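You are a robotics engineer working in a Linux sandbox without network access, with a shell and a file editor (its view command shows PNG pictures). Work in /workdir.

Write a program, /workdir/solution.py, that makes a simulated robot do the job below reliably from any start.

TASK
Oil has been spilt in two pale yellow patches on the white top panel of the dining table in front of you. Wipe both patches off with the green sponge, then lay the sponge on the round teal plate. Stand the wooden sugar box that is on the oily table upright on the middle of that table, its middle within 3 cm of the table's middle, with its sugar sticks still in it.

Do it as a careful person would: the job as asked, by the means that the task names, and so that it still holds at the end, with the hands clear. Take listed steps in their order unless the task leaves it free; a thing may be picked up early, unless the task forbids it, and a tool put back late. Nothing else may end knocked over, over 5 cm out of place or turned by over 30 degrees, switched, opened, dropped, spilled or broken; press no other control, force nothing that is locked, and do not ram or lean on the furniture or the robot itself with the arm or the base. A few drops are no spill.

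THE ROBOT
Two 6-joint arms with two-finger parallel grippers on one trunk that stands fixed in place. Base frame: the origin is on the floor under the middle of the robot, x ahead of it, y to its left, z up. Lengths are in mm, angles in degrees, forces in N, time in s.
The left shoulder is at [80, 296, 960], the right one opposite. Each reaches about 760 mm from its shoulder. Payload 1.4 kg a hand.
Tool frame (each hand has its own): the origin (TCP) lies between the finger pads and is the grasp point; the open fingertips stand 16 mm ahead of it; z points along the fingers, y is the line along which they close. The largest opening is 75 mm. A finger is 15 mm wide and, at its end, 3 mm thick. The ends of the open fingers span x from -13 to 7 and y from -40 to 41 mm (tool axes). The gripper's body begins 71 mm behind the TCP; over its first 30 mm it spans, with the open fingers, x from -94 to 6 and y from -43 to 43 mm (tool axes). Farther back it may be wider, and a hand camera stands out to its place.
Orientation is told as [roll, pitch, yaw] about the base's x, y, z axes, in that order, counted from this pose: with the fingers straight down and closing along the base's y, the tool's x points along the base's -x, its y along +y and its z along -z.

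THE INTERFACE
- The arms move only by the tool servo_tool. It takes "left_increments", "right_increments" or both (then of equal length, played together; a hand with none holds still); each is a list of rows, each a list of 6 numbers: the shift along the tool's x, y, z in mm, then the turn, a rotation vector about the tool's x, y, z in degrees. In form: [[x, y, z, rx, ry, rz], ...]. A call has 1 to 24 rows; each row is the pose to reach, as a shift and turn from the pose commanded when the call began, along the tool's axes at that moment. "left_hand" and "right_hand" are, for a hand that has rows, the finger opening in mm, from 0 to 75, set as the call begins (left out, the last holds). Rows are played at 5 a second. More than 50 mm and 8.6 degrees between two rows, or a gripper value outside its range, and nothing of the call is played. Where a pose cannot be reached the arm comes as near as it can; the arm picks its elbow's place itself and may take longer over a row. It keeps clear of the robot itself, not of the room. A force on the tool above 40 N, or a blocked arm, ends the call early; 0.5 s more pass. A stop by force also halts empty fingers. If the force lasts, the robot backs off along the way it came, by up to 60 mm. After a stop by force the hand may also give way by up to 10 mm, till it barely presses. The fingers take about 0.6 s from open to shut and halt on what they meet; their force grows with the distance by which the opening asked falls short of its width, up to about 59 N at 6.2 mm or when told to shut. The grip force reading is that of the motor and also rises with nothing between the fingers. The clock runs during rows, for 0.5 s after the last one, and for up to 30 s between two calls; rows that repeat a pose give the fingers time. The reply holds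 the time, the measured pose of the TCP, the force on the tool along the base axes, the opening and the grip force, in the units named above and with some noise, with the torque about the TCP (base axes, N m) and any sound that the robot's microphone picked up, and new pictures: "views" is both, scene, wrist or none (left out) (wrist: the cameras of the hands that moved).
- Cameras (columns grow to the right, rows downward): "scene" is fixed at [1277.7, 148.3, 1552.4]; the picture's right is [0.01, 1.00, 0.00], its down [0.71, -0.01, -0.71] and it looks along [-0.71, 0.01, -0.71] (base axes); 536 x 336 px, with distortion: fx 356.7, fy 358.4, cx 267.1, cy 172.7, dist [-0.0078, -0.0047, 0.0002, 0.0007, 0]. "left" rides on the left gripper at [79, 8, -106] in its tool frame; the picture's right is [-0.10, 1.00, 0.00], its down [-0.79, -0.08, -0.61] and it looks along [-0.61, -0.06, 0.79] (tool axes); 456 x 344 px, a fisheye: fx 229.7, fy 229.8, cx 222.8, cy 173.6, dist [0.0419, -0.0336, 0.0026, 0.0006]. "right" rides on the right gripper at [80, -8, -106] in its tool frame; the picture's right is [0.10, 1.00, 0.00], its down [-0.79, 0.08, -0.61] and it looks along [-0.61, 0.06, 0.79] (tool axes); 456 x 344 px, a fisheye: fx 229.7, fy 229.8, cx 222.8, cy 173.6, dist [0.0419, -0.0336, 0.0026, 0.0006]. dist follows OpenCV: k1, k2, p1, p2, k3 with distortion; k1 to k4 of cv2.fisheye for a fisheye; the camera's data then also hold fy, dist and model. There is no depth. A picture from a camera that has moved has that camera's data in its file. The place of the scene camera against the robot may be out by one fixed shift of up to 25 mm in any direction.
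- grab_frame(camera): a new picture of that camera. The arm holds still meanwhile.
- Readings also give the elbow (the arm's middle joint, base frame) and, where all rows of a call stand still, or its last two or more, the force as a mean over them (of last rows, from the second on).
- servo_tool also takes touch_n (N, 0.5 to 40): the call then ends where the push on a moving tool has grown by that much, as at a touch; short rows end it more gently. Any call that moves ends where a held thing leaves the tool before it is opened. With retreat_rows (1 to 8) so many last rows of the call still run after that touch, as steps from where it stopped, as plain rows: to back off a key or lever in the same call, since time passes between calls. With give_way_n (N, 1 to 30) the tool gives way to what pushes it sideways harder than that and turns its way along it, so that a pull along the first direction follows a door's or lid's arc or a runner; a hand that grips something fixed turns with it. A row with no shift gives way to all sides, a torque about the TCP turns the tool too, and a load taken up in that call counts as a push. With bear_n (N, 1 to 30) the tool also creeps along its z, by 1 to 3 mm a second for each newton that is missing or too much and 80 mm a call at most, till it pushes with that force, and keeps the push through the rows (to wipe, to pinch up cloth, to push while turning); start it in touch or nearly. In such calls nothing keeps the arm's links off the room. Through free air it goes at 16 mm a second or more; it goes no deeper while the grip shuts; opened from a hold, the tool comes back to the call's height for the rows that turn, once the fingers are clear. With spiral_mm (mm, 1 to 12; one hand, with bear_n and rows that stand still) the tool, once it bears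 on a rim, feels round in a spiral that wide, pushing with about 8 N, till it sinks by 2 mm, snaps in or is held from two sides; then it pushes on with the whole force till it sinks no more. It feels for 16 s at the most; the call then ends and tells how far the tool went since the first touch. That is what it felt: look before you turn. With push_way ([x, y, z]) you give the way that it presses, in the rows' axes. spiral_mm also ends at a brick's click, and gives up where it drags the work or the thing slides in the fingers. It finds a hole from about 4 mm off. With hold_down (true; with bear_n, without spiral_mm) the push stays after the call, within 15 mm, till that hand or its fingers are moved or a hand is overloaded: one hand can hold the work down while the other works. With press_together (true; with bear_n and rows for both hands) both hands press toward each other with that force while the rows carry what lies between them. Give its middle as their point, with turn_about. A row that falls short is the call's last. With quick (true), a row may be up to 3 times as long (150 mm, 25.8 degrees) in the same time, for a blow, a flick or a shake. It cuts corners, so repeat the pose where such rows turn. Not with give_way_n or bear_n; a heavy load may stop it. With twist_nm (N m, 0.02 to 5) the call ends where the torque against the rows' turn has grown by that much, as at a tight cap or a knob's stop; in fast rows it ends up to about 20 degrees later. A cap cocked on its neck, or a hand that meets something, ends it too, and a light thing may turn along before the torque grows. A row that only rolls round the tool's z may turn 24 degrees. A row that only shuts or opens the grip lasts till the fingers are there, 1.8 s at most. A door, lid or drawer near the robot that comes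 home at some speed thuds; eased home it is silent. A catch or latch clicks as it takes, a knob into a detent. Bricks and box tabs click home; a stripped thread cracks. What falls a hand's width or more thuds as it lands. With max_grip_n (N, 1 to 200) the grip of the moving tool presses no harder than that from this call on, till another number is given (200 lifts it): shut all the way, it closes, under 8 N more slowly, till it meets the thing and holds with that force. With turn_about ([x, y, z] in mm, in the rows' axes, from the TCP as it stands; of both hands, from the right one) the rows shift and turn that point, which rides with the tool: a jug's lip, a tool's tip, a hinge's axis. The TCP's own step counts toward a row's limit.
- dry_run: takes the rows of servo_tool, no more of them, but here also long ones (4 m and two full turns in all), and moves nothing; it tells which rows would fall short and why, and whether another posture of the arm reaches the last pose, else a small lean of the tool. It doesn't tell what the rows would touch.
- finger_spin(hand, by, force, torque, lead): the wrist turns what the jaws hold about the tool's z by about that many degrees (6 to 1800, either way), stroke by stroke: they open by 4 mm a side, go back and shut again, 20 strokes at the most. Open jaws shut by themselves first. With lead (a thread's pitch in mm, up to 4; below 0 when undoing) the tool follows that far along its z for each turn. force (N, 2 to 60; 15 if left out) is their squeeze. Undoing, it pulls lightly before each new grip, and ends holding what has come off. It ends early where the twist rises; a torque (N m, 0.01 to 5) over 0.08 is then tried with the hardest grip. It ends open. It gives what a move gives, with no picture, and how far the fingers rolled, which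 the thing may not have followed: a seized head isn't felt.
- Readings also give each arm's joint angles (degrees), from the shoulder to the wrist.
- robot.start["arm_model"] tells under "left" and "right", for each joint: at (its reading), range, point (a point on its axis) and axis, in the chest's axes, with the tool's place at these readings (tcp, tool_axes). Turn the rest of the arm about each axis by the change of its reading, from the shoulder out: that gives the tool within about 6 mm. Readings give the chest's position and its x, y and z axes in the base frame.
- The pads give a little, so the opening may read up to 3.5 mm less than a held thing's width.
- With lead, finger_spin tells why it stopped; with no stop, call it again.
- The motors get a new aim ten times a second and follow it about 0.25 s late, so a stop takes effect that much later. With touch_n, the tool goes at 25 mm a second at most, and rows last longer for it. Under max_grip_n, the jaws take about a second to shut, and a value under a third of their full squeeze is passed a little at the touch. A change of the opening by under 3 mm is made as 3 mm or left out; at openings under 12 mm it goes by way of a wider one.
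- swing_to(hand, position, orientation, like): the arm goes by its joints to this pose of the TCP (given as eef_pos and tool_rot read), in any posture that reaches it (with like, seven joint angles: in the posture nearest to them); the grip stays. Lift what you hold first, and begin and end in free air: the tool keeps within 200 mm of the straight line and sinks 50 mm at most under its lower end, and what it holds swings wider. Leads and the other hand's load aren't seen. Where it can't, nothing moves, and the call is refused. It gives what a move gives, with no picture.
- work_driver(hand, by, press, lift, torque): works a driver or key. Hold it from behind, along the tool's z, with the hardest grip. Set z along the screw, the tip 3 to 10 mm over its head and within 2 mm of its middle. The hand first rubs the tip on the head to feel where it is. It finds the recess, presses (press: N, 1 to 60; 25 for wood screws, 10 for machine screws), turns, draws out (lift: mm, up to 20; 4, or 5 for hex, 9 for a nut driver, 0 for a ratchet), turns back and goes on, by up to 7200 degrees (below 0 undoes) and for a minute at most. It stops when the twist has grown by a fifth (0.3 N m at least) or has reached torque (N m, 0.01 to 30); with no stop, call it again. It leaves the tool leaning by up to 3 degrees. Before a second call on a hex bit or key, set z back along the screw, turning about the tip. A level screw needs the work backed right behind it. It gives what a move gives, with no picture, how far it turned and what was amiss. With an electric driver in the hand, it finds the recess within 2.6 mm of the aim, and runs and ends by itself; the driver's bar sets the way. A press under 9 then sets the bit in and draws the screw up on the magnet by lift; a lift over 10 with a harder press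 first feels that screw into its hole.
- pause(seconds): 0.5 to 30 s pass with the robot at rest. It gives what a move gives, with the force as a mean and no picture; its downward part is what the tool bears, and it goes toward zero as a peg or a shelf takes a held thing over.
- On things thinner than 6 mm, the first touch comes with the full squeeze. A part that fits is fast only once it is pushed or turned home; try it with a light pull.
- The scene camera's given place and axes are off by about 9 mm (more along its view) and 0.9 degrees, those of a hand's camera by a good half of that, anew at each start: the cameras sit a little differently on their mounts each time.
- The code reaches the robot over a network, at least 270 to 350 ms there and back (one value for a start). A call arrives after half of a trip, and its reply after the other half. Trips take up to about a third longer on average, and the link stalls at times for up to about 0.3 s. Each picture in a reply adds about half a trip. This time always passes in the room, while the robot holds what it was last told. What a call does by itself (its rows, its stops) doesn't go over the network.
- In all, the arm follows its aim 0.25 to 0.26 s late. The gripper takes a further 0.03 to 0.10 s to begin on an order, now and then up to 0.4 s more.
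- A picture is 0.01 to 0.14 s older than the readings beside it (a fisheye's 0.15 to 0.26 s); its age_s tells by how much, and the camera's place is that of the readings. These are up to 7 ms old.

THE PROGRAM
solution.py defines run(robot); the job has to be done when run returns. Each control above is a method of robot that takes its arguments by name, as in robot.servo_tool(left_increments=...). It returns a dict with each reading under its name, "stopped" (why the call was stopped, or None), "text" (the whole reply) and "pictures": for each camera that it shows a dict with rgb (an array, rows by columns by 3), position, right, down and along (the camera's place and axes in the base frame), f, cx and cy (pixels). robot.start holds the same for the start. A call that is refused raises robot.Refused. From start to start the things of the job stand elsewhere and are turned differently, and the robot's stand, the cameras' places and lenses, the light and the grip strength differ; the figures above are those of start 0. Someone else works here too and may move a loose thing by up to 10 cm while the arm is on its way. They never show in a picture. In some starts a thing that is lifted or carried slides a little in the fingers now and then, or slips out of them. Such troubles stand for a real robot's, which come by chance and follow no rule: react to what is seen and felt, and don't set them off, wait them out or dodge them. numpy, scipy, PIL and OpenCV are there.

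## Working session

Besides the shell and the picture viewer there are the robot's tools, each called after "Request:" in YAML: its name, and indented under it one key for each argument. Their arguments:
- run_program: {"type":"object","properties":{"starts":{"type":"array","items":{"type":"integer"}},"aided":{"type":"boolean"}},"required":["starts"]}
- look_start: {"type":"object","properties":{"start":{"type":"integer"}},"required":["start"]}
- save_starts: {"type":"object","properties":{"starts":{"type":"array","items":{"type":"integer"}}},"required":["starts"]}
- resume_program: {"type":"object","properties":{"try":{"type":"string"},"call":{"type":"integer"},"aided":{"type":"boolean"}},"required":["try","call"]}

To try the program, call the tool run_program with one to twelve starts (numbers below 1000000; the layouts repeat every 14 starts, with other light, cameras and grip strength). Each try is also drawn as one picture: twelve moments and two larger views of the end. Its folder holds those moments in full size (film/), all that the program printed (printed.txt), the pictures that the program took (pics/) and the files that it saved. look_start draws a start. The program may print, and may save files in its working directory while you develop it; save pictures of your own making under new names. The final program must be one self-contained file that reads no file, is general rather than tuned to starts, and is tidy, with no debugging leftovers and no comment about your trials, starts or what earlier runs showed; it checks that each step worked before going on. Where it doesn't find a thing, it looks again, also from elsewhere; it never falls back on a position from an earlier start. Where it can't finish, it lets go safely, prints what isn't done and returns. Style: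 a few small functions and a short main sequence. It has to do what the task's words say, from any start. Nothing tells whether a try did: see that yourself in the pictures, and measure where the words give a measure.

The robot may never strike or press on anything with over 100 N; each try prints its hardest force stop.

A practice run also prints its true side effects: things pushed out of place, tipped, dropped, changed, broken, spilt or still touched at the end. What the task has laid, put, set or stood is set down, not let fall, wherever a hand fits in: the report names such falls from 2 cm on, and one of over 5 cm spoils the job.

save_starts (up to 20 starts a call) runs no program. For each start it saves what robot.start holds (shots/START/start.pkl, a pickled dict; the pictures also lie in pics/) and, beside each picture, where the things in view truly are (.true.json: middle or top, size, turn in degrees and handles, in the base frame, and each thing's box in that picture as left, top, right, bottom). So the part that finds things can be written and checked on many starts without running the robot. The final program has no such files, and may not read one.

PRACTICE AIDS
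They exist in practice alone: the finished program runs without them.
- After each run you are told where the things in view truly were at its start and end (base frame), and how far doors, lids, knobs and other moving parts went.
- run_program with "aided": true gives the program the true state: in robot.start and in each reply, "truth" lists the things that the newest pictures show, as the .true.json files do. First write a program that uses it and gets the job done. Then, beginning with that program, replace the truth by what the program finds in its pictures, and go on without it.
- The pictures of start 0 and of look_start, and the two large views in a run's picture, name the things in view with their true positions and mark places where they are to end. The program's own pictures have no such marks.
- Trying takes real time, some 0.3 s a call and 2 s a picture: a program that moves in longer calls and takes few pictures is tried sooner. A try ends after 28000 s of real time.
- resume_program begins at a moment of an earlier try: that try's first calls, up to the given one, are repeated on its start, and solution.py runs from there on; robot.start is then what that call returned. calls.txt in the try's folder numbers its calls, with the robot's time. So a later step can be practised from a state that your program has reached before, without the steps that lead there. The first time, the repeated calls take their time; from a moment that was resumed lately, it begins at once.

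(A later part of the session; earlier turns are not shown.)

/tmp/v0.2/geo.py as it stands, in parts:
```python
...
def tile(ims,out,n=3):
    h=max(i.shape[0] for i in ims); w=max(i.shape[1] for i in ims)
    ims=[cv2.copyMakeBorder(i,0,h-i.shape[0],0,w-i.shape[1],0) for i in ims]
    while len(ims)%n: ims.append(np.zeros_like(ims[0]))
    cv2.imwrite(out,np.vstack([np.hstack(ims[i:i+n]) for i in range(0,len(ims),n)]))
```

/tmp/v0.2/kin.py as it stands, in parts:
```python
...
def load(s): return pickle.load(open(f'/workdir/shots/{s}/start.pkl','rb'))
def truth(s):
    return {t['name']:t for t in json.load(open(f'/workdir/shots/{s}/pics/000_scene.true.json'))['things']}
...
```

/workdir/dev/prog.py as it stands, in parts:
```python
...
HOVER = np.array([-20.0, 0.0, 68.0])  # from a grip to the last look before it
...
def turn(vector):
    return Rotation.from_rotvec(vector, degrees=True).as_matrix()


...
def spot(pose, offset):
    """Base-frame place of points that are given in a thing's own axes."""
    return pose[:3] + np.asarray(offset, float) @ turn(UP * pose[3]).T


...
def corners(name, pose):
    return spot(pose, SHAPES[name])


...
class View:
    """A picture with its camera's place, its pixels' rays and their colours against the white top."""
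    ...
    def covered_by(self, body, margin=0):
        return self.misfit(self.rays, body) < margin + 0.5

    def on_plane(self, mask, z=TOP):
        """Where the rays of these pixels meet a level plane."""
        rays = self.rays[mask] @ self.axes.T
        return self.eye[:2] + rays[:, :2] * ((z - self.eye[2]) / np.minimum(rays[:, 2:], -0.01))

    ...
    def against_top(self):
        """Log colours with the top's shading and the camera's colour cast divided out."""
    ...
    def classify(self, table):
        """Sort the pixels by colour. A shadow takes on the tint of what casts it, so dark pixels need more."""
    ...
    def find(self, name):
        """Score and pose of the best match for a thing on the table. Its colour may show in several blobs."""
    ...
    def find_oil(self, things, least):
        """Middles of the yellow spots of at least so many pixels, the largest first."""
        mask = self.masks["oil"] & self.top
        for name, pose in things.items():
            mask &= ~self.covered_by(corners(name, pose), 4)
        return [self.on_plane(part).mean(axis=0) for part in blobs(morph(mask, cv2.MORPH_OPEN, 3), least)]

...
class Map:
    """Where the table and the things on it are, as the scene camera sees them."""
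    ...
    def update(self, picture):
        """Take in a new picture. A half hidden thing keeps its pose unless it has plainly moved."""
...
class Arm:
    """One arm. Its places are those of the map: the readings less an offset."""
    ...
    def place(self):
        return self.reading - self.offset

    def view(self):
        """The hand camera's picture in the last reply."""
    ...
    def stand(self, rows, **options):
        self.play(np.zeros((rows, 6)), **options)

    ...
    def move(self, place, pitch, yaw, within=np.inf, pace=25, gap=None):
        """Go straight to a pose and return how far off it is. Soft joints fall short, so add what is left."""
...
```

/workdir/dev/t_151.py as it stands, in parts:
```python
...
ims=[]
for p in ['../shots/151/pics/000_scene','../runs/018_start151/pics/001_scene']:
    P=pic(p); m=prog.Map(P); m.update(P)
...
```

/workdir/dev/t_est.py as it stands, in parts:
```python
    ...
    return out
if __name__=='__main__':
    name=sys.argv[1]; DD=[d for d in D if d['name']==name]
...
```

```bash
cd /workdir/dev; cp prog.py ../solution.py; cat > lastpics.py <<'EOF'
import glob,cv2,numpy as np,sys
from geo import tile
d=sorted(glob.glob('../runs/*_start*'))[-1]
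fs=sorted(glob.glob(d+'/pics/*right.png'))[-int(sys.argv[1]):]
print(fs)
ims=[cv2.resize(cv2.imread(f)[50:250,120:330],None,fx=1.6,fy=1.6,interpolation=cv2.INTER_CUBIC) for f in fs]
tile(ims,'z.png',4)
EOF
python lastpics.py 8
```

```text
['../runs/023_start151/pics/186_right.png', '../runs/023_start151/pics/187_right.png', '../runs/023_start151/pics/188_right.png', '../runs/023_start151/pics/189_right.png', '../runs/023_start151/pics/190_right.png', '../runs/023_start151/pics/191_right.png', '../runs/023_start151/pics/192_right.png', '../runs/023_start151/pics/193_right.png']
```

View /workdir/dev/z.png

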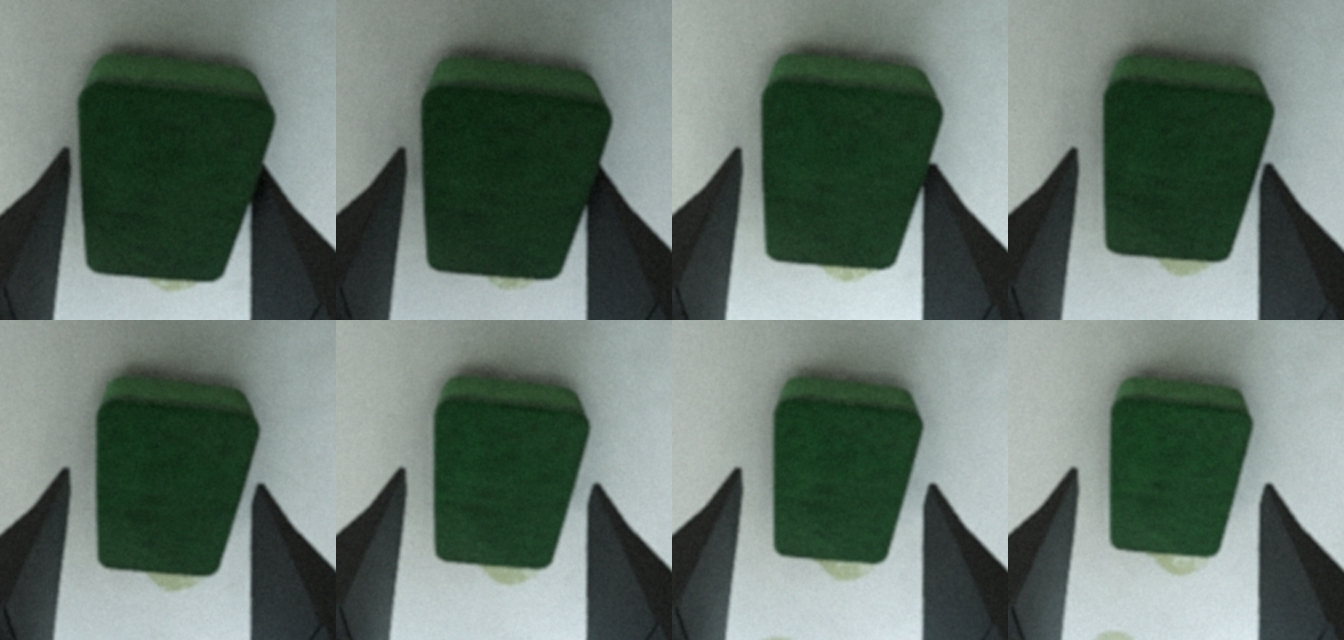

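```bash
cd /workdir; cat dev/prog.py > solution.py; cat >> solution.py <<'EOF'


def run(robot):
    class R:
        start = dict(robot.start)
        def __getattr__(s, n): return getattr(robot, n)
    r = R(); r.start["pictures"] = robot.grab_frame(camera="right")["pictures"]
    arm = Arm(r, "right"); arm.offset = np.array([4., 11., 11.])
    def sp():
        arm.stand(1, views="scene")
        s = [t for t in arm.reply["truth"] if t["name"] == "sponge"][0]
        c = np.array(s["corners"]); d = c[3] - c[0]
        return np.array(s["centre"]), (np.degrees(np.arctan2(d[1], d[0])) + 90) % 180 - 90
    c, yaw = sp()
    for k in range(24):
        side = (1, -1)[k % 2]; pace = (10, 10, 3, 3)[k % 4]; push = (8, 10, 12)[k // 4 % 3]
        pose = np.r_[c[:2], 750, yaw]
        g = np.array([-8, 0, 24.5])
        if k:
            arm.move(spot(pose, g + HOVER * .5), 5, yaw, 3, 10)
        arm.move(spot(pose, g), 5, yaw, 3, 8)
        arm.move(spot(pose, g + (0, side * push, 0)), 5, yaw, 2, 4)
        c1, _ = sp()
        arm.move(spot(np.r_[arm.place, yaw], HOVER), 5, yaw, pace=pace)
        c2, yaw2 = sp()
        print(k, side, pace, push, "pushed", (c1 - c).round(), "after lift", (c2 - c1).round())
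        if c2[2] > 770:
            arm.move(spot(pose, g), 5, yaw, 3, 8)
            c3, _ = sp()
            arm.move(spot(np.r_[arm.place, yaw], HOVER), 5, yaw, pace=pace)
            c2, yaw2 = sp()
            print("   lowered", c3, "lifted", c2)
            if c2[2] > 770: break
        c, yaw = c2, yaw2
EOF
```

```text
(no output)
```

Request:
resume_program:
  try: "018_start151"
  call: 149
  aided: true

```text
start 151: the program ran to its end; ended at 609 s after 196 calls; force stops 0; side effects: none; picture: runs/024_start151/film.png
truly, at the start (base frame, mm): sponge middle [388.0, -77.0, 766.0]; teal plate middle [395.0, 261.0, 758.0], turned -14.0 degrees; wooden sugar box middle [674.0, 167.0, 777.0], turned 0.0 degrees; first dining table top [655.0, 40.0, 750.0], turned 0.0 degrees; sugar stick middle [674.0, 192.0, 759.0], turned 0.0 degrees; sugar stick middle [674.0, 167.0, 759.0], turned 0.0 degrees; sugar stick middle [674.0, 142.0, 759.0], turned 0.0 degrees
truly, at the end (base frame, mm): sponge middle [439.0, -12.0, 783.0]; teal plate middle [395.0, 261.0, 758.0], turned -14.0 degrees; wooden sugar box middle [674.0, 167.0, 777.0], turned 0.0 degrees; first dining table top [655.0, 40.0, 750.0], turned 0.0 degrees; sugar stick middle [674.0, 142.0, 759.0], turned 0.0 degrees; sugar stick middle [674.0, 167.0, 759.0], turned 0.0 degrees; sugar stick middle [674.0, 192.0, 759.0], turned 0.0 degrees
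0 1 10 8 pushed [1. 5. 0.] after lift [0. 0. 0.]
1 -1 10 8 pushed [-1. -4.  0.] after lift [0. 0. 0.]
2 1 3 8 pushed [1. 4. 0.] after lift [0. 0. 0.]
3 -1 3 8 pushed [ 1.  1. -1.] after lift [ 1. -3.  1.]
4 1 10 10 pushed [2. 6. 0.] after lift [0. 0. 0.]
5 -1 10 10 pushed [-3. -6.  0.] after lift [0. 0. 0.]
6 1 3 10 pushed [1. 6. 0.] after lift [0. 1. 0.]
7 -1 3 10 pushed [-3. -5.  0.] after lift [0. 0. 0.]
8 1 10 12 pushed [6. 3. 0.] after lift [0. 4. 0.]
9 -1 10 12 pushed [-2. -6.  0.] after lift [0. 0. 0.]
10 1 3 12 pushed [5. 2. 1.] after lift [-2.  6. -1.]
11 -1 3 12 pushed [-3. -6.  0.] after lift [0. 0. 0.]
12 1 10 8 pushed [ 1. -1.  2.] after lift [ 4.  8. -2.]
13 -1 10 8 pushed [ 0. -2.  0.] after lift [0. 0. 0.]
14 1 3 8 pushed [4. 4. 0.] after lift [0. 0. 0.]
15 -1 3 8 pushed [-1. -2.  0.] after lift [0. 0. 0.]
16 1 10 10 pushed [4. 6. 1.] after lift [ 3.  5. -1.]
17 -1 10 10 pushed [-13. -14.  17.] after lift [0. 0. 0.]
   lowered [439. -12. 783.] lifted [439. -12. 783.]
```

```bash
cd /workdir; cat dev/prog.py > solution.py; cat >> solution.py <<'EOF'


def run(robot):
    class R:
        start = dict(robot.start)
        def __getattr__(s, n): return getattr(robot, n)
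    r = R(); r.start["pictures"] = robot.grab_frame(camera="right")["pictures"]
    arm = Arm(r, "right"); arm.offset = np.array([4., 11., 11.])
    low = np.array([427.3, -13.8, 788.3]) - arm.offset
    pose = np.array([430., -30, 750, 0])
    def sp(t):
        arm.stand(1, views="both")
        s = [t for t in arm.reply["truth"] if t["name"] == "sponge"][0]
        v = arm.view(); v.classify(np.array([655., 40, 750, 0]))
        print(t, arm.place.round(), s["centre"], "area ratio", round(v.masks["sponge"].sum() / v.covered_by(corners("sponge", pose)).sum(), 2), v.find("sponge"))
    sp("hanging")
    for k in range(3):
        arm.move(low, 5, 0, 3, 10)
        sp("lowered")
        arm.move(spot(np.r_[low, 0], HOVER), 5, 0, pace=10)
        sp("lifted")
EOF
```

```text
(no output)
```

Request:
resume_program:
  try: "018_start151"
  call: 150
  aided: true

```text
start 151: the program ran to its end; ended at 326 s after 21 calls; force stops 0; side effects: none; picture: runs/025_start151/film.png
truly, at the start (base frame, mm): sponge middle [388.0, -77.0, 766.0]; teal plate middle [395.0, 261.0, 758.0], turned -14.0 degrees; wooden sugar box middle [674.0, 167.0, 777.0], turned 0.0 degrees; first dining table top [655.0, 40.0, 750.0], turned 0.0 degrees; sugar stick middle [674.0, 192.0, 759.0], turned 0.0 degrees; sugar stick middle [674.0, 167.0, 759.0], turned 0.0 degrees; sugar stick middle [674.0, 142.0, 759.0], turned 0.0 degrees
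truly, at the end (base frame, mm): sponge middle [442.0, -25.0, 766.0]; teal plate middle [395.0, 261.0, 758.0], turned -14.0 degrees; wooden sugar box middle [674.0, 167.0, 777.0], turned 0.0 degrees; first dining table top [655.0, 40.0, 750.0], turned 0.0 degrees; sugar stick middle [674.0, 142.0, 759.0], turned 0.0 degrees; sugar stick middle [674.0, 167.0, 759.0], turned 0.0 degrees; sugar stick middle [674.0, 192.0, 759.0], turned 0.0 degrees
hanging [401. -28. 834.] [417.0, -19.0, 802.0] area ratio 1.62 (np.float64(0.32348407027753373), array([418.74844375, -28.11013016, 751.44781339,  -4.91867026]))
lowered [424. -24. 776.] [440.0, -17.0, 766.0] area ratio 0.97 (np.float64(0.9510562530010649), array([432.1994414 , -21.41441264, 746.73001221,  -2.57077508]))
lifted [402. -32. 830.] [420.0, -26.0, 804.0] area ratio 1.66 (np.float64(0.30885141815398276), array([423.06994478, -34.06582216, 751.58448106,  -8.68590216]))
lowered [422. -26. 774.] [444.0, -20.0, 766.0] area ratio 0.95 (np.float64(0.948228359796295), array([ 4.35339603e+02, -2.27958511e+01,  7.48235609e+02,  3.19307697e-01]))
lifted [401. -30. 833.] [442.0, -22.0, 766.0] area ratio 1.08 (np.float64(0.96200763206076), array([435.56826271, -21.39743727, 750.77219713,   6.0475926 ]))
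lowered [424. -26. 777.] [441.0, -29.0, 774.0] area ratio 1.02 (np.float64(0.6823144305042576), array([433.14304593, -30.11129308, 749.48310002,   3.31421313]))
lifted [401. -29. 830.] [442.0, -25.0, 766.0] area ratio 1.08 (np.float64(0.9575233720273955), array([433.72132695, -24.10917666, 750.52528721,   1.07934458]))
```

```bash
cd /workdir/dev; cp prog.py ../solution.py; python lastpics.py 8
```

```text
['../runs/025_start151/pics/187_right.png', '../runs/025_start151/pics/188_right.png', '../runs/025_start151/pics/192_right.png', '../runs/025_start151/pics/194_right.png', '../runs/025_start151/pics/199_right.png', '../runs/025_start151/pics/201_right.png', '../runs/025_start151/pics/205_right.png', '../runs/025_start151/pics/207_right.png']
```

View /workdir/dev/z.png

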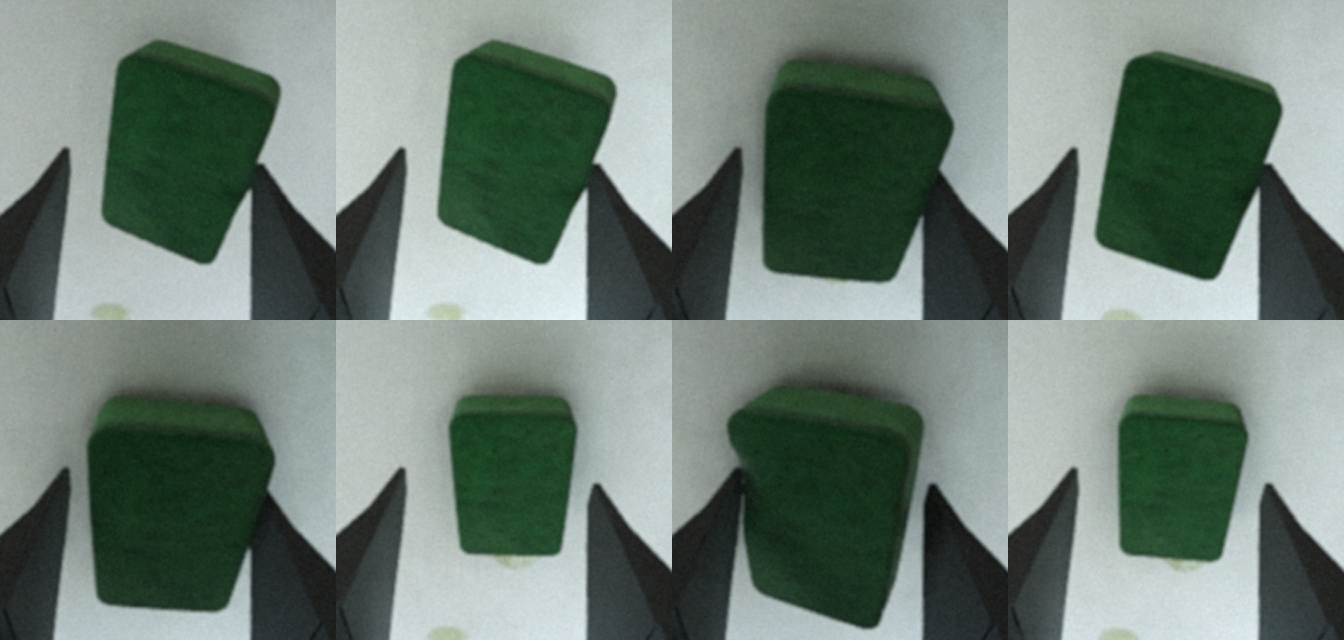

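```bash
cd /workdir; cat > dev/x_free.py <<'EOF'


def run(robot):
    class R:
        start = dict(robot.start)
        def __getattr__(s, n): return getattr(robot, n)
    r = R(); r.start["pictures"] = robot.grab_frame(camera="right")["pictures"]
    arm = Arm(r, "right"); arm.offset = np.array([4., 11., 11.])
    low = np.array([427.3, -13.8, 788.3]) - arm.offset
    pose = np.array([430., -30, 750, 0])
    def sp(t):
        arm.stand(1, views="both")
        s = [t for t in arm.reply["truth"] if t["name"] == "sponge"][0]
        v = arm.view(); v.classify(np.array([655., 40, 750, 0]))
        print(t, arm.place.round(), s["centre"], "area ratio", round(v.masks["sponge"].sum() / v.covered_by(corners("sponge", pose)).sum(), 2))
        return s["centre"][2] > 780
    for k in range(4):
        arm.move(low, 5, 0, 3, 10)
        sp("lowered")
        if MODE == "grip":
            arm.stand(8, gap=0, max_grip_n=15); arm.stand(6, gap=75)
        else:
            arm.move(low + (0, MODE, 0), 5, 0, 2, 4)
        sp("worked")
        arm.move(spot(np.r_[arm.place, 0], HOVER), 5, 0, pace=10)
        if not sp("lifted"): break
EOF
(cat dev/prog.py; echo 'MODE=6'; cat dev/x_free.py) > solution.py
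```

```text
(no output)
```

Request:
resume_program:
  try: "018_start151"
  call: 150
  aided: true

```text
start 151: the program ran to its end; ended at 307 s after 10 calls; force stops 0; side effects: none; picture: runs/026_start151/film.png
truly, at the start (base frame, mm): sponge middle [388.0, -77.0, 766.0]; teal plate middle [395.0, 261.0, 758.0], turned -14.0 degrees; wooden sugar box middle [674.0, 167.0, 777.0], turned 0.0 degrees; first dining table top [655.0, 40.0, 750.0], turned 0.0 degrees; sugar stick middle [674.0, 192.0, 759.0], turned 0.0 degrees; sugar stick middle [674.0, 167.0, 759.0], turned 0.0 degrees; sugar stick middle [674.0, 142.0, 759.0], turned 0.0 degrees
truly, at the end (base frame, mm): sponge middle [440.0, -18.0, 766.0]; teal plate middle [395.0, 261.0, 758.0], turned -14.0 degrees; wooden sugar box middle [674.0, 167.0, 777.0], turned 0.0 degrees; first dining table top [655.0, 40.0, 750.0], turned 0.0 degrees; sugar stick middle [674.0, 142.0, 759.0], turned 0.0 degrees; sugar stick middle [674.0, 167.0, 759.0], turned 0.0 degrees; sugar stick middle [674.0, 192.0, 759.0], turned 0.0 degrees
lowered [425. -24. 778.] [440.0, -18.0, 766.0] area ratio 0.98
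worked [424. -19. 778.] [440.0, -18.0, 766.0] area ratio 1.0
lifted [401. -20. 833.] [440.0, -18.0, 766.0] area ratio 1.09
```

```bash
cd /workdir; (cat dev/prog.py; echo 'MODE="grip"'; cat dev/x_free.py) > solution.py
```

```text
(no output)
```

Request:
resume_program:
  try: "018_start151"
  call: 150
  aided: true

```text
start 151: the program ran to its end; ended at 314 s after 11 calls; force stops 0; side effects: none; picture: runs/027_start151/film.png
truly, at the start (base frame, mm): sponge middle [388.0, -77.0, 766.0]; teal plate middle [395.0, 261.0, 758.0], turned -14.0 degrees; wooden sugar box middle [674.0, 167.0, 777.0], turned 0.0 degrees; first dining table top [655.0, 40.0, 750.0], turned 0.0 degrees; sugar stick middle [674.0, 192.0, 759.0], turned 0.0 degrees; sugar stick middle [674.0, 167.0, 759.0], turned 0.0 degrees; sugar stick middle [674.0, 142.0, 759.0], turned 0.0 degrees
truly, at the end (base frame, mm): sponge middle [433.0, -20.0, 766.0]; teal plate middle [395.0, 261.0, 758.0], turned -14.0 degrees; wooden sugar box middle [674.0, 167.0, 777.0], turned 0.0 degrees; first dining table top [655.0, 40.0, 750.0], turned 0.0 degrees; sugar stick middle [674.0, 142.0, 759.0], turned 0.0 degrees; sugar stick middle [674.0, 167.0, 759.0], turned 0.0 degrees; sugar stick middle [674.0, 192.0, 759.0], turned 0.0 degrees
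lowered [424. -24. 776.] [438.0, -18.0, 766.0] area ratio 1.0
worked [423. -26. 776.] [438.0, -24.0, 766.0] area ratio 1.0
lifted [400. -30. 830.] [433.0, -20.0, 766.0] area ratio 1.14
```

```bash
cd /workdir; (cat dev/prog.py; echo 'MODE=-6'; cat dev/x_free.py) > solution.py
```

```text
(no output)
```

Request:
resume_program:
  try: "018_start151"
  call: 150
  aided: true

```text
start 151: the program ran to its end; ended at 308 s after 11 calls; force stops 0; side effects: none; picture: runs/028_start151/film.png
truly, at the start (base frame, mm): sponge middle [388.0, -77.0, 766.0]; teal plate middle [395.0, 261.0, 758.0], turned -14.0 degrees; wooden sugar box middle [674.0, 167.0, 777.0], turned 0.0 degrees; first dining table top [655.0, 40.0, 750.0], turned 0.0 degrees; sugar stick middle [674.0, 192.0, 759.0], turned 0.0 degrees; sugar stick middle [674.0, 167.0, 759.0], turned 0.0 degrees; sugar stick middle [674.0, 142.0, 759.0], turned 0.0 degrees
truly, at the end (base frame, mm): sponge middle [440.0, -27.0, 766.0]; teal plate middle [395.0, 261.0, 758.0], turned -14.0 degrees; wooden sugar box middle [674.0, 167.0, 777.0], turned 0.0 degrees; first dining table top [655.0, 40.0, 750.0], turned 0.0 degrees; sugar stick middle [674.0, 142.0, 759.0], turned 0.0 degrees; sugar stick middle [674.0, 167.0, 759.0], turned 0.0 degrees; sugar stick middle [674.0, 192.0, 759.0], turned 0.0 degrees
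lowered [425. -24. 778.] [440.0, -18.0, 766.0] area ratio 0.98
worked [424. -32. 778.] [440.0, -27.0, 766.0] area ratio 1.0
lifted [406. -34. 846.] [440.0, -27.0, 766.0] area ratio 1.12
```

```bash
cd /workdir; cp dev/prog.py solution.py
```

```text
(no output)
```

Request:
save_starts:
  starts: [200,201,202,203,204,205,206,207,208,209,210,211,212,213,214,215,216,217,218,219]

```text
shots/200: start.pkl, pics/000_scene.true.json, pics/000_right.true.json, pics/000_left.true.json
shots/201: start.pkl, pics/000_scene.true.json, pics/000_right.true.json, pics/000_left.true.json
shots/202: start.pkl, pics/000_scene.true.json, pics/000_right.true.json, pics/000_left.true.json
shots/203: start.pkl, pics/000_scene.true.json, pics/000_right.true.json, pics/000_left.true.json
shots/204: start.pkl, pics/000_scene.true.json, pics/000_right.true.json, pics/000_left.true.json
shots/205: start.pkl, pics/000_scene.true.json, pics/000_right.true.json, pics/000_left.true.json
shots/206: start.pkl, pics/000_scene.true.json, pics/000_right.true.json, pics/000_left.true.json
shots/207: start.pkl, pics/000_scene.true.json, pics/000_right.true.json, pics/000_left.true.json
shots/208: start.pkl, pics/000_scene.true.json, pics/000_right.true.json, pics/000_left.true.json
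shots/209: start.pkl, pics/000_scene.true.json, pics/000_right.true.json, pics/000_left.true.json
shots/210: start.pkl, pics/000_scene.true.json, pics/000_right.true.json, pics/000_left.true.json
shots/211: start.pkl, pics/000_scene.true.json, pics/000_right.true.json, pics/000_left.true.json
shots/212: start.pkl, pics/000_scene.true.json, pics/000_right.true.json, pics/000_left.true.json
shots/213: start.pkl, pics/000_scene.true.json, pics/000_right.true.json, pics/000_left.true.json
shots/214: start.pkl, pics/000_scene.true.json, pics/000_right.true.json, pics/000_left.true.json
shots/215: start.pkl, pics/000_scene.true.json, pics/000_right.true.json, pics/000_left.true.json
shots/216: start.pkl, pics/000_scene.true.json, pics/000_right.true.json, pics/000_left.true.json
shots/217: start.pkl, pics/000_scene.true.json, pics/000_right.true.json, pics/000_left.true.json
shots/218: start.pkl, pics/000_scene.true.json, pics/000_right.true.json, pics/000_left.true.json
shots/219: start.pkl, pics/000_scene.true.json, pics/000_right.true.json, pics/000_left.true.json
```

Request:
save_starts:
  starts: [220,221,222,223,224,225,226,227,228,229,230,231,232,233,234,235,236,237,238,239]

```text
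shots/220: start.pkl, pics/000_scene.true.json, pics/000_right.true.json, pics/000_left.true.json
shots/221: start.pkl, pics/000_scene.true.json, pics/000_right.true.json, pics/000_left.true.json
shots/222: start.pkl, pics/000_scene.true.json, pics/000_right.true.json, pics/000_left.true.json
shots/223: start.pkl, pics/000_scene.true.json, pics/000_right.true.json, pics/000_left.true.json
shots/224: start.pkl, pics/000_scene.true.json, pics/000_right.true.json, pics/000_left.true.json
shots/225: start.pkl, pics/000_scene.true.json, pics/000_right.true.json, pics/000_left.true.json
shots/226: start.pkl, pics/000_scene.true.json, pics/000_right.true.json, pics/000_left.true.json
shots/227: start.pkl, pics/000_scene.true.json, pics/000_right.true.json, pics/000_left.true.json
shots/228: start.pkl, pics/000_scene.true.json, pics/000_right.true.json, pics/000_left.true.json
shots/229: start.pkl, pics/000_scene.true.json, pics/000_right.true.json, pics/000_left.true.json
shots/230: start.pkl, pics/000_scene.true.json, pics/000_right.true.json, pics/000_left.true.json
shots/231: start.pkl, pics/000_scene.true.json, pics/000_right.true.json, pics/000_left.true.json
shots/232: start.pkl, pics/000_scene.true.json, pics/000_right.true.json, pics/000_left.true.json
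shots/233: start.pkl, pics/000_scene.true.json, pics/000_right.true.json, pics/000_left.true.json
shots/234: start.pkl, pics/000_scene.true.json, pics/000_right.true.json, pics/000_left.true.json
shots/235: start.pkl, pics/000_scene.true.json, pics/000_right.true.json, pics/000_left.true.json
shots/236: start.pkl, pics/000_scene.true.json, pics/000_right.true.json, pics/000_left.true.json
shots/237: start.pkl, pics/000_scene.true.json, pics/000_right.true.json, pics/000_left.true.json
shots/238: start.pkl, pics/000_scene.true.json, pics/000_right.true.json, pics/000_left.true.json
shots/239: start.pkl, pics/000_scene.true.json, pics/000_right.true.json, pics/000_left.true.json
```

Request:
save_starts:
  starts: [240,241,242,243,244,245,246,247,248,249,250,251,252,253,254,255,256,257,258,259]

```text
shots/240: start.pkl, pics/000_scene.true.json, pics/000_right.true.json, pics/000_left.true.json
shots/241: start.pkl, pics/000_scene.true.json, pics/000_right.true.json, pics/000_left.true.json
shots/242: start.pkl, pics/000_scene.true.json, pics/000_right.true.json, pics/000_left.true.json
shots/243: start.pkl, pics/000_scene.true.json, pics/000_right.true.json, pics/000_left.true.json
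shots/244: start.pkl, pics/000_scene.true.json, pics/000_right.true.json, pics/000_left.true.json
shots/245: start.pkl, pics/000_scene.true.json, pics/000_right.true.json, pics/000_left.true.json
shots/246: start.pkl, pics/000_scene.true.json, pics/000_right.true.json, pics/000_left.true.json
shots/247: start.pkl, pics/000_scene.true.json, pics/000_right.true.json, pics/000_left.true.json
shots/248: start.pkl, pics/000_scene.true.json, pics/000_right.true.json, pics/000_left.true.json
shots/249: start.pkl, pics/000_scene.true.json, pics/000_right.true.json, pics/000_left.true.json
shots/250: start.pkl, pics/000_scene.true.json, pics/000_right.true.json, pics/000_left.true.json
shots/251: start.pkl, pics/000_scene.true.json, pics/000_right.true.json, pics/000_left.true.json
shots/252: start.pkl, pics/000_scene.true.json, pics/000_right.true.json, pics/000_left.true.json
shots/253: start.pkl, pics/000_scene.true.json, pics/000_right.true.json, pics/000_left.true.json
shots/254: start.pkl, pics/000_scene.true.json, pics/000_right.true.json, pics/000_left.true.json
shots/255: start.pkl, pics/000_scene.true.json, pics/000_right.true.json, pics/000_left.true.json
shots/256: start.pkl, pics/000_scene.true.json, pics/000_right.true.json, pics/000_left.true.json
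shots/257: start.pkl, pics/000_scene.true.json, pics/000_right.true.json, pics/000_left.true.json
shots/258: start.pkl, pics/000_scene.true.json, pics/000_right.true.json, pics/000_left.true.json
shots/259: start.pkl, pics/000_scene.true.json, pics/000_right.true.json, pics/000_left.true.json
```

Request:
save_starts:
  starts: [260,261,262,263,264,265,266,267,268,269,270,271,272,273,274,275,276,277,278,279]

```text
shots/260: start.pkl, pics/000_scene.true.json, pics/000_right.true.json, pics/000_left.true.json
shots/261: start.pkl, pics/000_scene.true.json, pics/000_right.true.json, pics/000_left.true.json
shots/262: start.pkl, pics/000_scene.true.json, pics/000_right.true.json, pics/000_left.true.json
shots/263: start.pkl, pics/000_scene.true.json, pics/000_right.true.json, pics/000_left.true.json
shots/264: start.pkl, pics/000_scene.true.json, pics/000_right.true.json, pics/000_left.true.json
shots/265: start.pkl, pics/000_scene.true.json, pics/000_right.true.json, pics/000_left.true.json
shots/266: start.pkl, pics/000_scene.true.json, pics/000_right.true.json, pics/000_left.true.json
shots/267: start.pkl, pics/000_scene.true.json, pics/000_right.true.json, pics/000_left.true.json
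shots/268: start.pkl, pics/000_scene.true.json, pics/000_right.true.json, pics/000_left.true.json
shots/269: start.pkl, pics/000_scene.true.json, pics/000_right.true.json, pics/000_left.true.json
shots/270: start.pkl, pics/000_scene.true.json, pics/000_right.true.json, pics/000_left.true.json
shots/271: start.pkl, pics/000_scene.true.json, pics/000_right.true.json, pics/000_left.true.json
shots/272: start.pkl, pics/000_scene.true.json, pics/000_right.true.json, pics/000_left.true.json
shots/273: start.pkl, pics/000_scene.true.json, pics/000_right.true.json, pics/000_left.true.json
shots/274: start.pkl, pics/000_scene.true.json, pics/000_right.true.json, pics/000_left.true.json
shots/275: start.pkl, pics/000_scene.true.json, pics/000_right.true.json, pics/000_left.true.json
shots/276: start.pkl, pics/000_scene.true.json, pics/000_right.true.json, pics/000_left.true.json
shots/277: start.pkl, pics/000_scene.true.json, pics/000_right.true.json, pics/000_left.true.json
shots/278: start.pkl, pics/000_scene.true.json, pics/000_right.true.json, pics/000_left.true.json
shots/279: start.pkl, pics/000_scene.true.json, pics/000_right.true.json, pics/000_left.true.json
```

Request:
save_starts:
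  starts: [280,281,282,283,284,285,286,287,288,289,290,291,292,293,294,295,296,297,298,299]

```text
shots/280: start.pkl, pics/000_scene.true.json, pics/000_right.true.json, pics/000_left.true.json
shots/281: start.pkl, pics/000_scene.true.json, pics/000_right.true.json, pics/000_left.true.json
shots/282: start.pkl, pics/000_scene.true.json, pics/000_right.true.json, pics/000_left.true.json
shots/283: start.pkl, pics/000_scene.true.json, pics/000_right.true.json, pics/000_left.true.json
shots/284: start.pkl, pics/000_scene.true.json, pics/000_right.true.json, pics/000_left.true.json
shots/285: start.pkl, pics/000_scene.true.json, pics/000_right.true.json, pics/000_left.true.json
shots/286: start.pkl, pics/000_scene.true.json, pics/000_right.true.json, pics/000_left.true.json
shots/287: start.pkl, pics/000_scene.true.json, pics/000_right.true.json, pics/000_left.true.json
shots/288: start.pkl, pics/000_scene.true.json, pics/000_right.true.json, pics/000_left.true.json
shots/289: start.pkl, pics/000_scene.true.json, pics/000_right.true.json, pics/000_left.true.json
shots/290: start.pkl, pics/000_scene.true.json, pics/000_right.true.json, pics/000_left.true.json
shots/291: start.pkl, pics/000_scene.true.json, pics/000_right.true.json, pics/000_left.true.json
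shots/292: start.pkl, pics/000_scene.true.json, pics/000_right.true.json, pics/000_left.true.json
shots/293: start.pkl, pics/000_scene.true.json, pics/000_right.true.json, pics/000_left.true.json
shots/294: start.pkl, pics/000_scene.true.json, pics/000_right.true.json, pics/000_left.true.json
shots/295: start.pkl, pics/000_scene.true.json, pics/000_right.true.json, pics/000_left.true.json
shots/296: start.pkl, pics/000_scene.true.json, pics/000_right.true.json, pics/000_left.true.json
shots/297: start.pkl, pics/000_scene.true.json, pics/000_right.true.json, pics/000_left.true.json
shots/298: start.pkl, pics/000_scene.true.json, pics/000_right.true.json, pics/000_left.true.json
shots/299: start.pkl, pics/000_scene.true.json, pics/000_right.true.json, pics/000_left.true.json
```

```bash
cd /workdir; ls shots | wc -l; cat dev/kin.py | head -30; nproc
```

```text
162
import numpy as np, pickle, json
from scipy.spatial.transform import Rotation as Rot
from scipy.optimize import least_squares
DOWN=np.diag([-1.,1,-1])
def load(s): return pickle.load(open(f'/workdir/shots/{s}/start.pkl','rb'))
def truth(s):
    return {t['name']:t for t in json.load(open(f'/workdir/shots/{s}/pics/000_scene.true.json'))['things']}
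def rpy(r,p,y): return Rot.from_euler('xyz',[r,p,y],degrees=True).as_matrix()@DOWN
def fk(m,q):
    R=np.eye(3); t=np.zeros(3)
    for i in range(7):
        a=np.array(m['axis'][i]); 
        if not a.any(): continue
        Ri=Rot.from_rotvec(a/np.linalg.norm(a)*np.radians(q[i]-m['at'][i])).as_matrix()
        p=np.array(m['point'][i]); t=t+R@(p-Ri@p); R=R@Ri
    return R@np.array(m['tcp'])+t+[0,0,960], R@np.array(m['tool_axes']).T
def ik(m,p,R):
    idx=[0,1,3,4,5,6]; rg=np.array(m['range'])[idx]
    def full(x):
        q=np.zeros(7); q[idx]=x; return q
    def f(x):
        pp,RR=fk(m,full(x)); return np.r_[pp-p,200*Rot.from_matrix(RR@R.T).as_rotvec()]
    r=least_squares(f,np.array([0,50,60,50,90,0.]),bounds=(rg[:,0],rg[:,1]))
    return np.linalg.norm(r.fun),full(r.x)
2
```

```bash
cd /workdir/dev; cat > t_room.py <<'EOF'
from geo import *
import prog,time,sys,os
from multiprocessing import Pool
S=sorted(int(d) for d in os.listdir('../shots'))
if len(sys.argv)>1: S=[int(a) for a in sys.argv[1:]]
def one(s):
    T=truth(s); P=load(s)['pictures']['scene']; room=prog.Map(P); room.update(P)
    true=np.r_[T["first dining table"]["top"][:2],750,0]; clip=(P['rgb'][room.view.top]>=253).mean(0)
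    o=f'{s} L{s%14} clip {clip.round(2)} {(room.table-true)[[0,1,3]].round()}'; bad=False; E={}
    loc=lambda p:(prog.turn([0,0,-room.table[3]])@np.r_[p[:2]-room.table[:2],0])[:2]
    for k,n in (('sponge','sponge'),('plate','teal plate'),('box','wooden sugar box')):
        sc=room.view.find(k)[0]
        if k not in room.things: o+=f' {k} NONE {sc:.2f}'; bad=True; continue
        if n not in T: o+=f' {k} notrue'; continue
        e=loc(room.things[k])-(np.array(T[n]['centre'][:2])-true[:2]); E[k]=(e,sc); o+=f' {k} {e.round().astype(int)} {sc:.2f}'; bad|=np.abs(e).max()>7 or sc<.7
    oil=room.view.find_oil(room.things,40); o+=str([loc(p).round().astype(int).tolist() for p in oil])
    n9=len(room.view.find_oil(room.things,9))
    return (o+f' {n9}' if bad or len(oil)!=2 or n9!=2 or len(sys.argv)>1 else None),E,clip
if __name__=='__main__':
    R=Pool(2).map(one,S)
    for o,E,c in R:
        if o: print(o)
    for k in ('sponge','plate','box'):
        E=np.array([r[1][k][0] for r in R if k in r[1]]); SC=[r[1][k][1] for r in R if k in r[1]]
        print(k,len(E),np.mean(E,0).round(1),np.std(E,0).round(1),np.abs(E).max(0).round(1),np.percentile(SC,[0,10,50]).round(2))
    print('clipped',[(s,r[2].round(1).tolist()) for s,r in zip(S,R) if r[2].max()>.3])
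EOF
export OMP_NUM_THREADS=1 OPENBLAS_NUM_THREADS=1; time python t_room.py
```

```text
15 L1 clip [0. 0. 0.] [-10. -19.   1.] sponge [-1  0] 0.96 plate [-1 -8] 0.80 box [-4  1] 0.86[[-10, -109], [-159, -61]] 2
26 L12 clip [0. 0. 0.] [-11. -11.   0.] sponge [0 0] 0.97 plate [-7 -3] 0.71 box [ 1 -1] 0.92[[-8, -110], [-159, -62]] 2
52 L10 clip [0. 0. 0.] [-8.  6. -0.] sponge [0 1] 0.94 plate [ 8 -5] 0.91 box [2 1] 0.95[[-7, -109], [-159, -61]] 2
54 L12 clip [0. 0. 0.] [0. 0. 0.] sponge [3 0] 0.96 plate [-9 -2] 0.85 box [3 1] 0.93[[-7, -111], [-158, -62]] 2
151 L11 clip [0.81 0.84 0.77] [-5. -6. -0.] sponge [2 0] 0.92 plate [3 0] 0.89 box NONE 0.25[[9, 110], [-8, -109], [-160, -61], [-34, 206]] 8
218 L8 clip [0.36 0.61 0.56] [ 9. 11. -1.] sponge [-1 -1] 0.95 plate [-2 -1] 0.83 box [ 1 -3] 0.93[[-165, -65]] 1
219 L9 clip [0. 0. 0.] [15. -5.  0.] sponge [-1  0] 0.96 plate [-6 -3] 0.58 box [ 1 -1] 0.95[[-10, -110], [-159, -62]] 2
224 L0 clip [0.25 0.5  0.5 ] [-16.  11.   1.] sponge [-2 -2] 0.97 plate [-7  0] 0.64 box [ 0 -2] 0.95[[-163, -64], [-9, -107]] 2
226 L2 clip [0. 0. 0.] [ 19. -10.   0.] sponge [-2 -1] 0.96 plate [3 0] 0.66 box [ 0 -1] 0.96[[-11, -110], [-160, -62]] 2
235 L11 clip [0. 0. 0.] [-4.  1. -1.] sponge [1 0] 0.95 plate [-13 -11] 0.55 box [1 1] 0.95[[-7, -108], [-159, -61]] 2
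241 L3 clip [0. 0. 0.] [-14.   6.   0.] sponge [0 1] 0.95 plate [ 7 -2] 0.85 box [2 1] 0.96[[-7, -109], [-159, -61]] 2
254 L2 clip [0. 0. 0.] [-9. -1.  0.] sponge [0 2] 0.96 plate [0 1] 0.94 box [0 3] 0.58[[-159, -61], [-7, -109]] 2
259 L7 clip [0.06 0.27 0.24] [ 17. -11.   1.] sponge [1 1] 0.96 plate [-3  0] 0.94 box [2 2] 0.67[[-8, -109], [-159, -61]] 2
262 L10 clip [0. 0. 0.] [ 8. -1.  1.] sponge [ 2 -1] 0.95 plate [ 8 -7] 0.92 box [ 4 -2] 0.95[[-6, -112], [-157, -64]] 2
sponge 162 [0.  0.2] [1.  0.8] [3.2 2.4] [0.92 0.94 0.96]
plate 162 [ 0.1 -0.9] [3.2 1.9] [13.  10.7] [0.55 0.85 0.92]
box 161 [1.3 0.2] [1.6 1.8] [5.2 5.6] [0.58 0.91 0.95]
clipped [(40, [0.7, 0.7, 0.6]), (44, [0.4, 0.6, 0.6]), (151, [0.8, 0.8, 0.8]), (216, [0.0, 0.2, 0.4]), (218, [0.4, 0.6, 0.6]), (224, [0.2, 0.5, 0.5]), (265, [0.3, 0.4, 0.4]), (271, [0.7, 0.6, 0.2]), (284, [0.2, 0.3, 0.2])]
real	1m12.308s
user	2m12.444s
sys	0m3.185s
```

```bash
cd /workdir/dev; cat > t_mask.py <<'EOF'
from geo import *
import prog,sys
ims=[]
for s in map(int,sys.argv[1:]):
    P=load(s)['pictures']['scene']; m=prog.Map(P); m.update(P); v=m.view
    ys,xs=np.nonzero(v.top); sl=(slice(ys.min(),ys.max()),slice(xs.min(),xs.max()))
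    a=P['rgb'][:,:,::-1].copy(); b=a.copy()//2
    for k,c in (('sponge',(0,255,0)),('plate',(255,200,0)),('box',(0,0,255)),('oil',(0,255,255))): b[v.masks[k]&v.top]=c
    for k,p in m.things.items():
        cv2.drawContours(b,cv2.findContours(v.covered_by(prog.corners(k,p)).astype(np.uint8),cv2.RETR_EXTERNAL,cv2.CHAIN_APPROX_NONE)[0],-1,(255,255,255),1)
    for im in (a,b):
        im=im[sl]; f=400/im.shape[1]; im=cv2.resize(im,None,fx=f,fy=f,interpolation=cv2.INTER_CUBIC); cv2.putText(im,str(s),(2,16),0,.6,(0,0,255),2); ims.append(im)
tile(ims,'z.png',4)
EOF
python t_mask.py 151 218 40 271 254 259 235 224
```

```text
(no output)
```

View /workdir/dev/z.png

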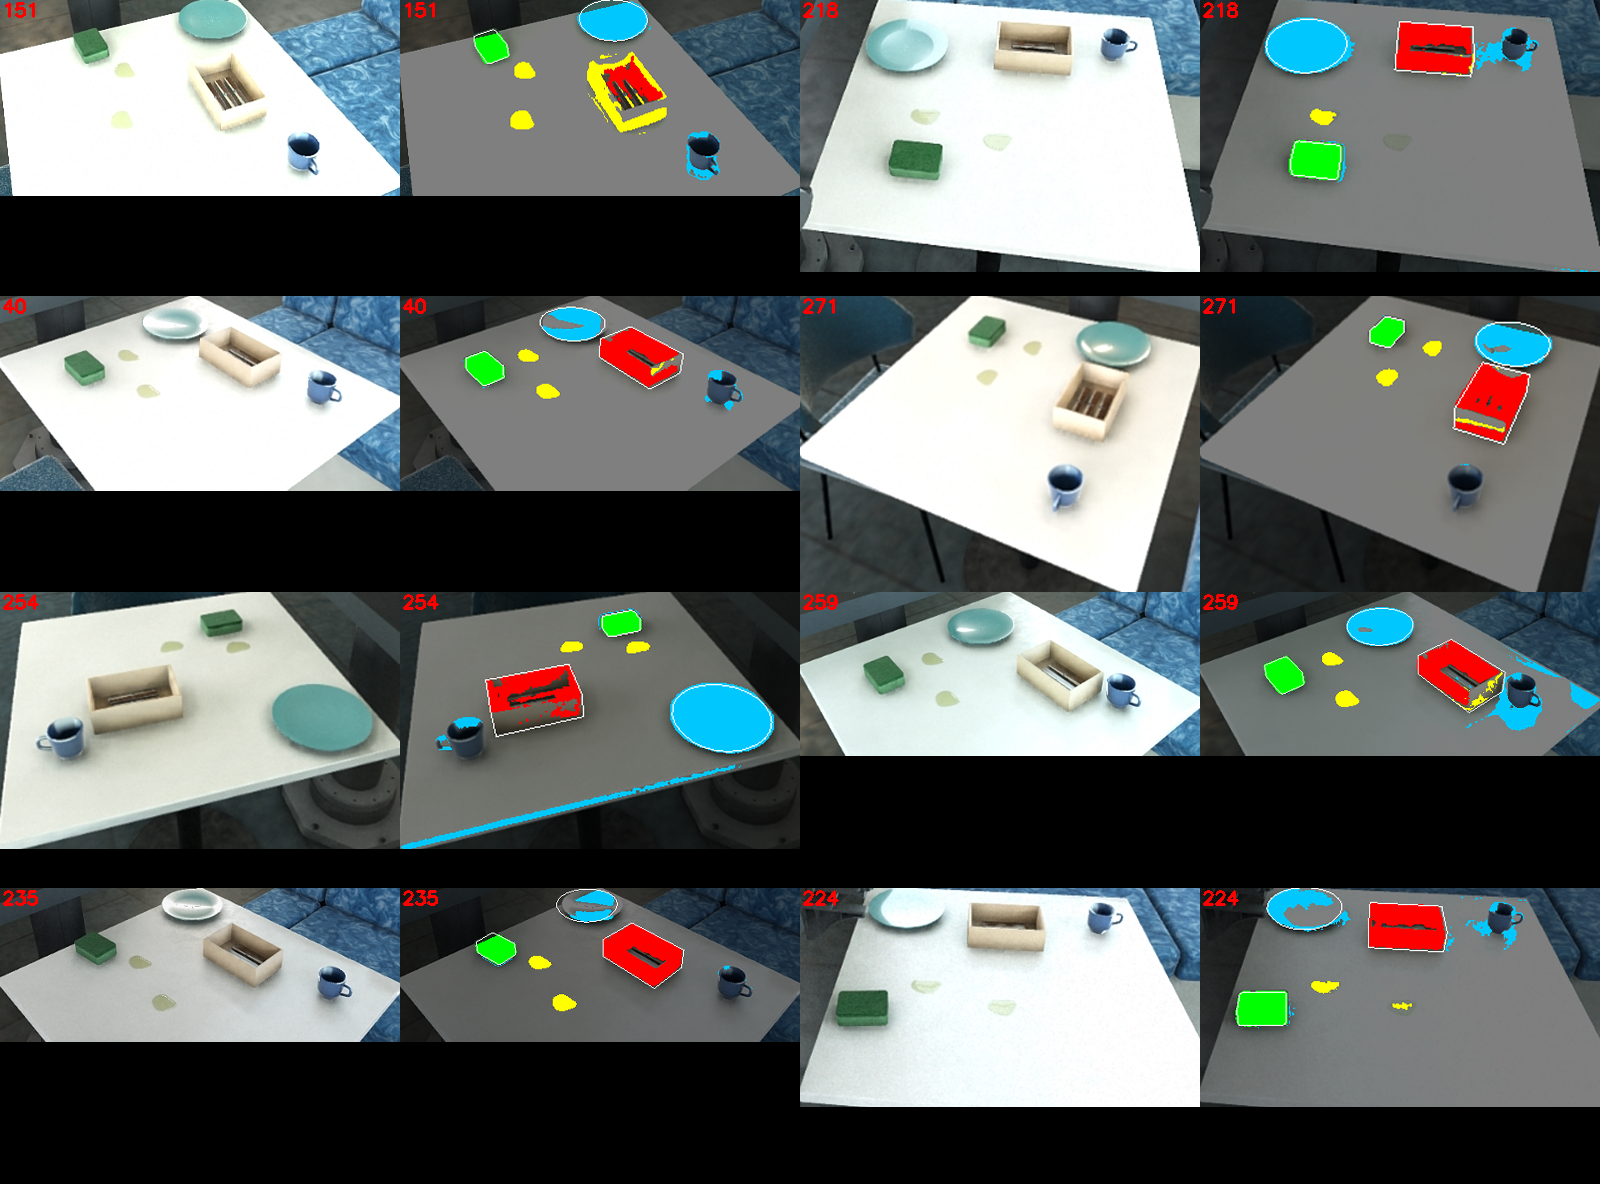

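```bash
cd /workdir/dev; python - <<'EOF'
from geo import *
import prog,os
np.set_printoptions(suppress=True,linewidth=170)
P=load(151)['pictures']['scene']; a=P['rgb']
print('wall',a[255,300:330:4].tolist()); print('left wall',a[235,268:280:2].tolist()); print('oil',a[207,186:196:3].tolist(),a[258,182:194:3].tolist()); print('shadow',a[262:276:2,310].tolist())
P=load(218)['pictures']['scene']; a=P['rgb']; m=prog.Map(P); m.update(P); v=m.view
r,g,b=v.against_top()
for off in ((-8,-110,0),(-160,-62,0)):
    d=np.linalg.norm(v.on_plane(np.ones(r.shape,bool)).reshape(*r.shape,2)-prog.spot(m.table,off)[:2],axis=2)<18
    print(np.median(a[d],0),np.percentile((r-g)[d],[10,50,90]).round(3),np.percentile((b-g)[d],[10,50,90]).round(3),np.percentile(g[d],[10,50,90]).round(3))
# brightness of the table in all the cameras
for cam in ('scene','left','right'):
    q=[]
    for s in sorted(map(int,os.listdir('../shots'))):
        P=load(s)['pictures'][cam]; v=prog.View(P); T=truth(s)
        top=v.covered_by(prog.corners('table',np.r_[T['first dining table']['top'],0.]),-8)&~v.hidden
        x=P['rgb'][top]; x=x[x.min(1)>0.7*np.percentile(x.min(1),90)]
        q.append((np.median(x[:,1]),(x.max(1)>=253).mean(),s))
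    q=np.array(q); print(cam,np.percentile(q[:,0],[0,5,25,50,75,90,95,100]),'clip>0.3:',[(int(s),round(c,2)) for _,c,s in q if c>.3])
EOF
```

```text
wall [[253, 254, 245], [253, 254, 236], [254, 254, 225], [255, 255, 218], [239, 228, 190], [217, 208, 171], [200, 194, 160], [193, 193, 167]]
left wall [[232, 226, 193], [249, 241, 203], [255, 255, 218], [255, 254, 231], [255, 255, 245], [254, 255, 245]]
oil [[228, 240, 180], [230, 242, 179], [231, 242, 180], [233, 243, 185]] [[242, 255, 198], [242, 255, 197], [243, 255, 197], [245, 255, 199]]
shadow [[204, 207, 186], [207, 216, 197], [221, 229, 211], [242, 251, 231], [250, 254, 240], [255, 255, 251], [254, 254, 254]]
[234. 247. 223.] [-0.04  -0.037 -0.033] [-0.1   -0.095 -0.085] [-0.025 -0.018 -0.009]
[221. 233. 196.] [-0.029 -0.026 -0.023] [-0.18  -0.132 -0.084] [-0.088 -0.05  -0.01 ]
scene [156.   193.   206.   219.   228.   239.9  247.85 255.  ] clip>0.3: [(9, np.float64(0.31)), (40, np.float64(0.79)), (44, np.float64(0.73)), (151, np.float64(0.94)), (216, np.float64(0.42)), (218, np.float64(0.66)), (224, np.float64(0.63)), (259, np.float64(0.3)), (265, np.float64(0.53)), (271, np.float64(0.72)), (284, np.float64(0.38))]
left [145.   177.05 193.   202.   212.75 224.9  234.85 252.  ] clip>0.3: [(59, np.float64(0.38)), (200, np.float64(0.45)), (209, np.float64(0.48)), (241, np.float64(0.44))]
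right [172.   187.05 204.25 213.5  225.   238.   244.95 255.  ] clip>0.3: [(1, np.float64(0.34)), (16, np.float64(0.71)), (29, np.float64(0.33)), (46, np.float64(0.43)), (55, np.float64(0.36)), (58, np.float64(0.88)), (226, np.float64(0.31)), (249, np.float64(0.48)), (271, np.float64(0.52)), (292, np.float64(0.9))]
```

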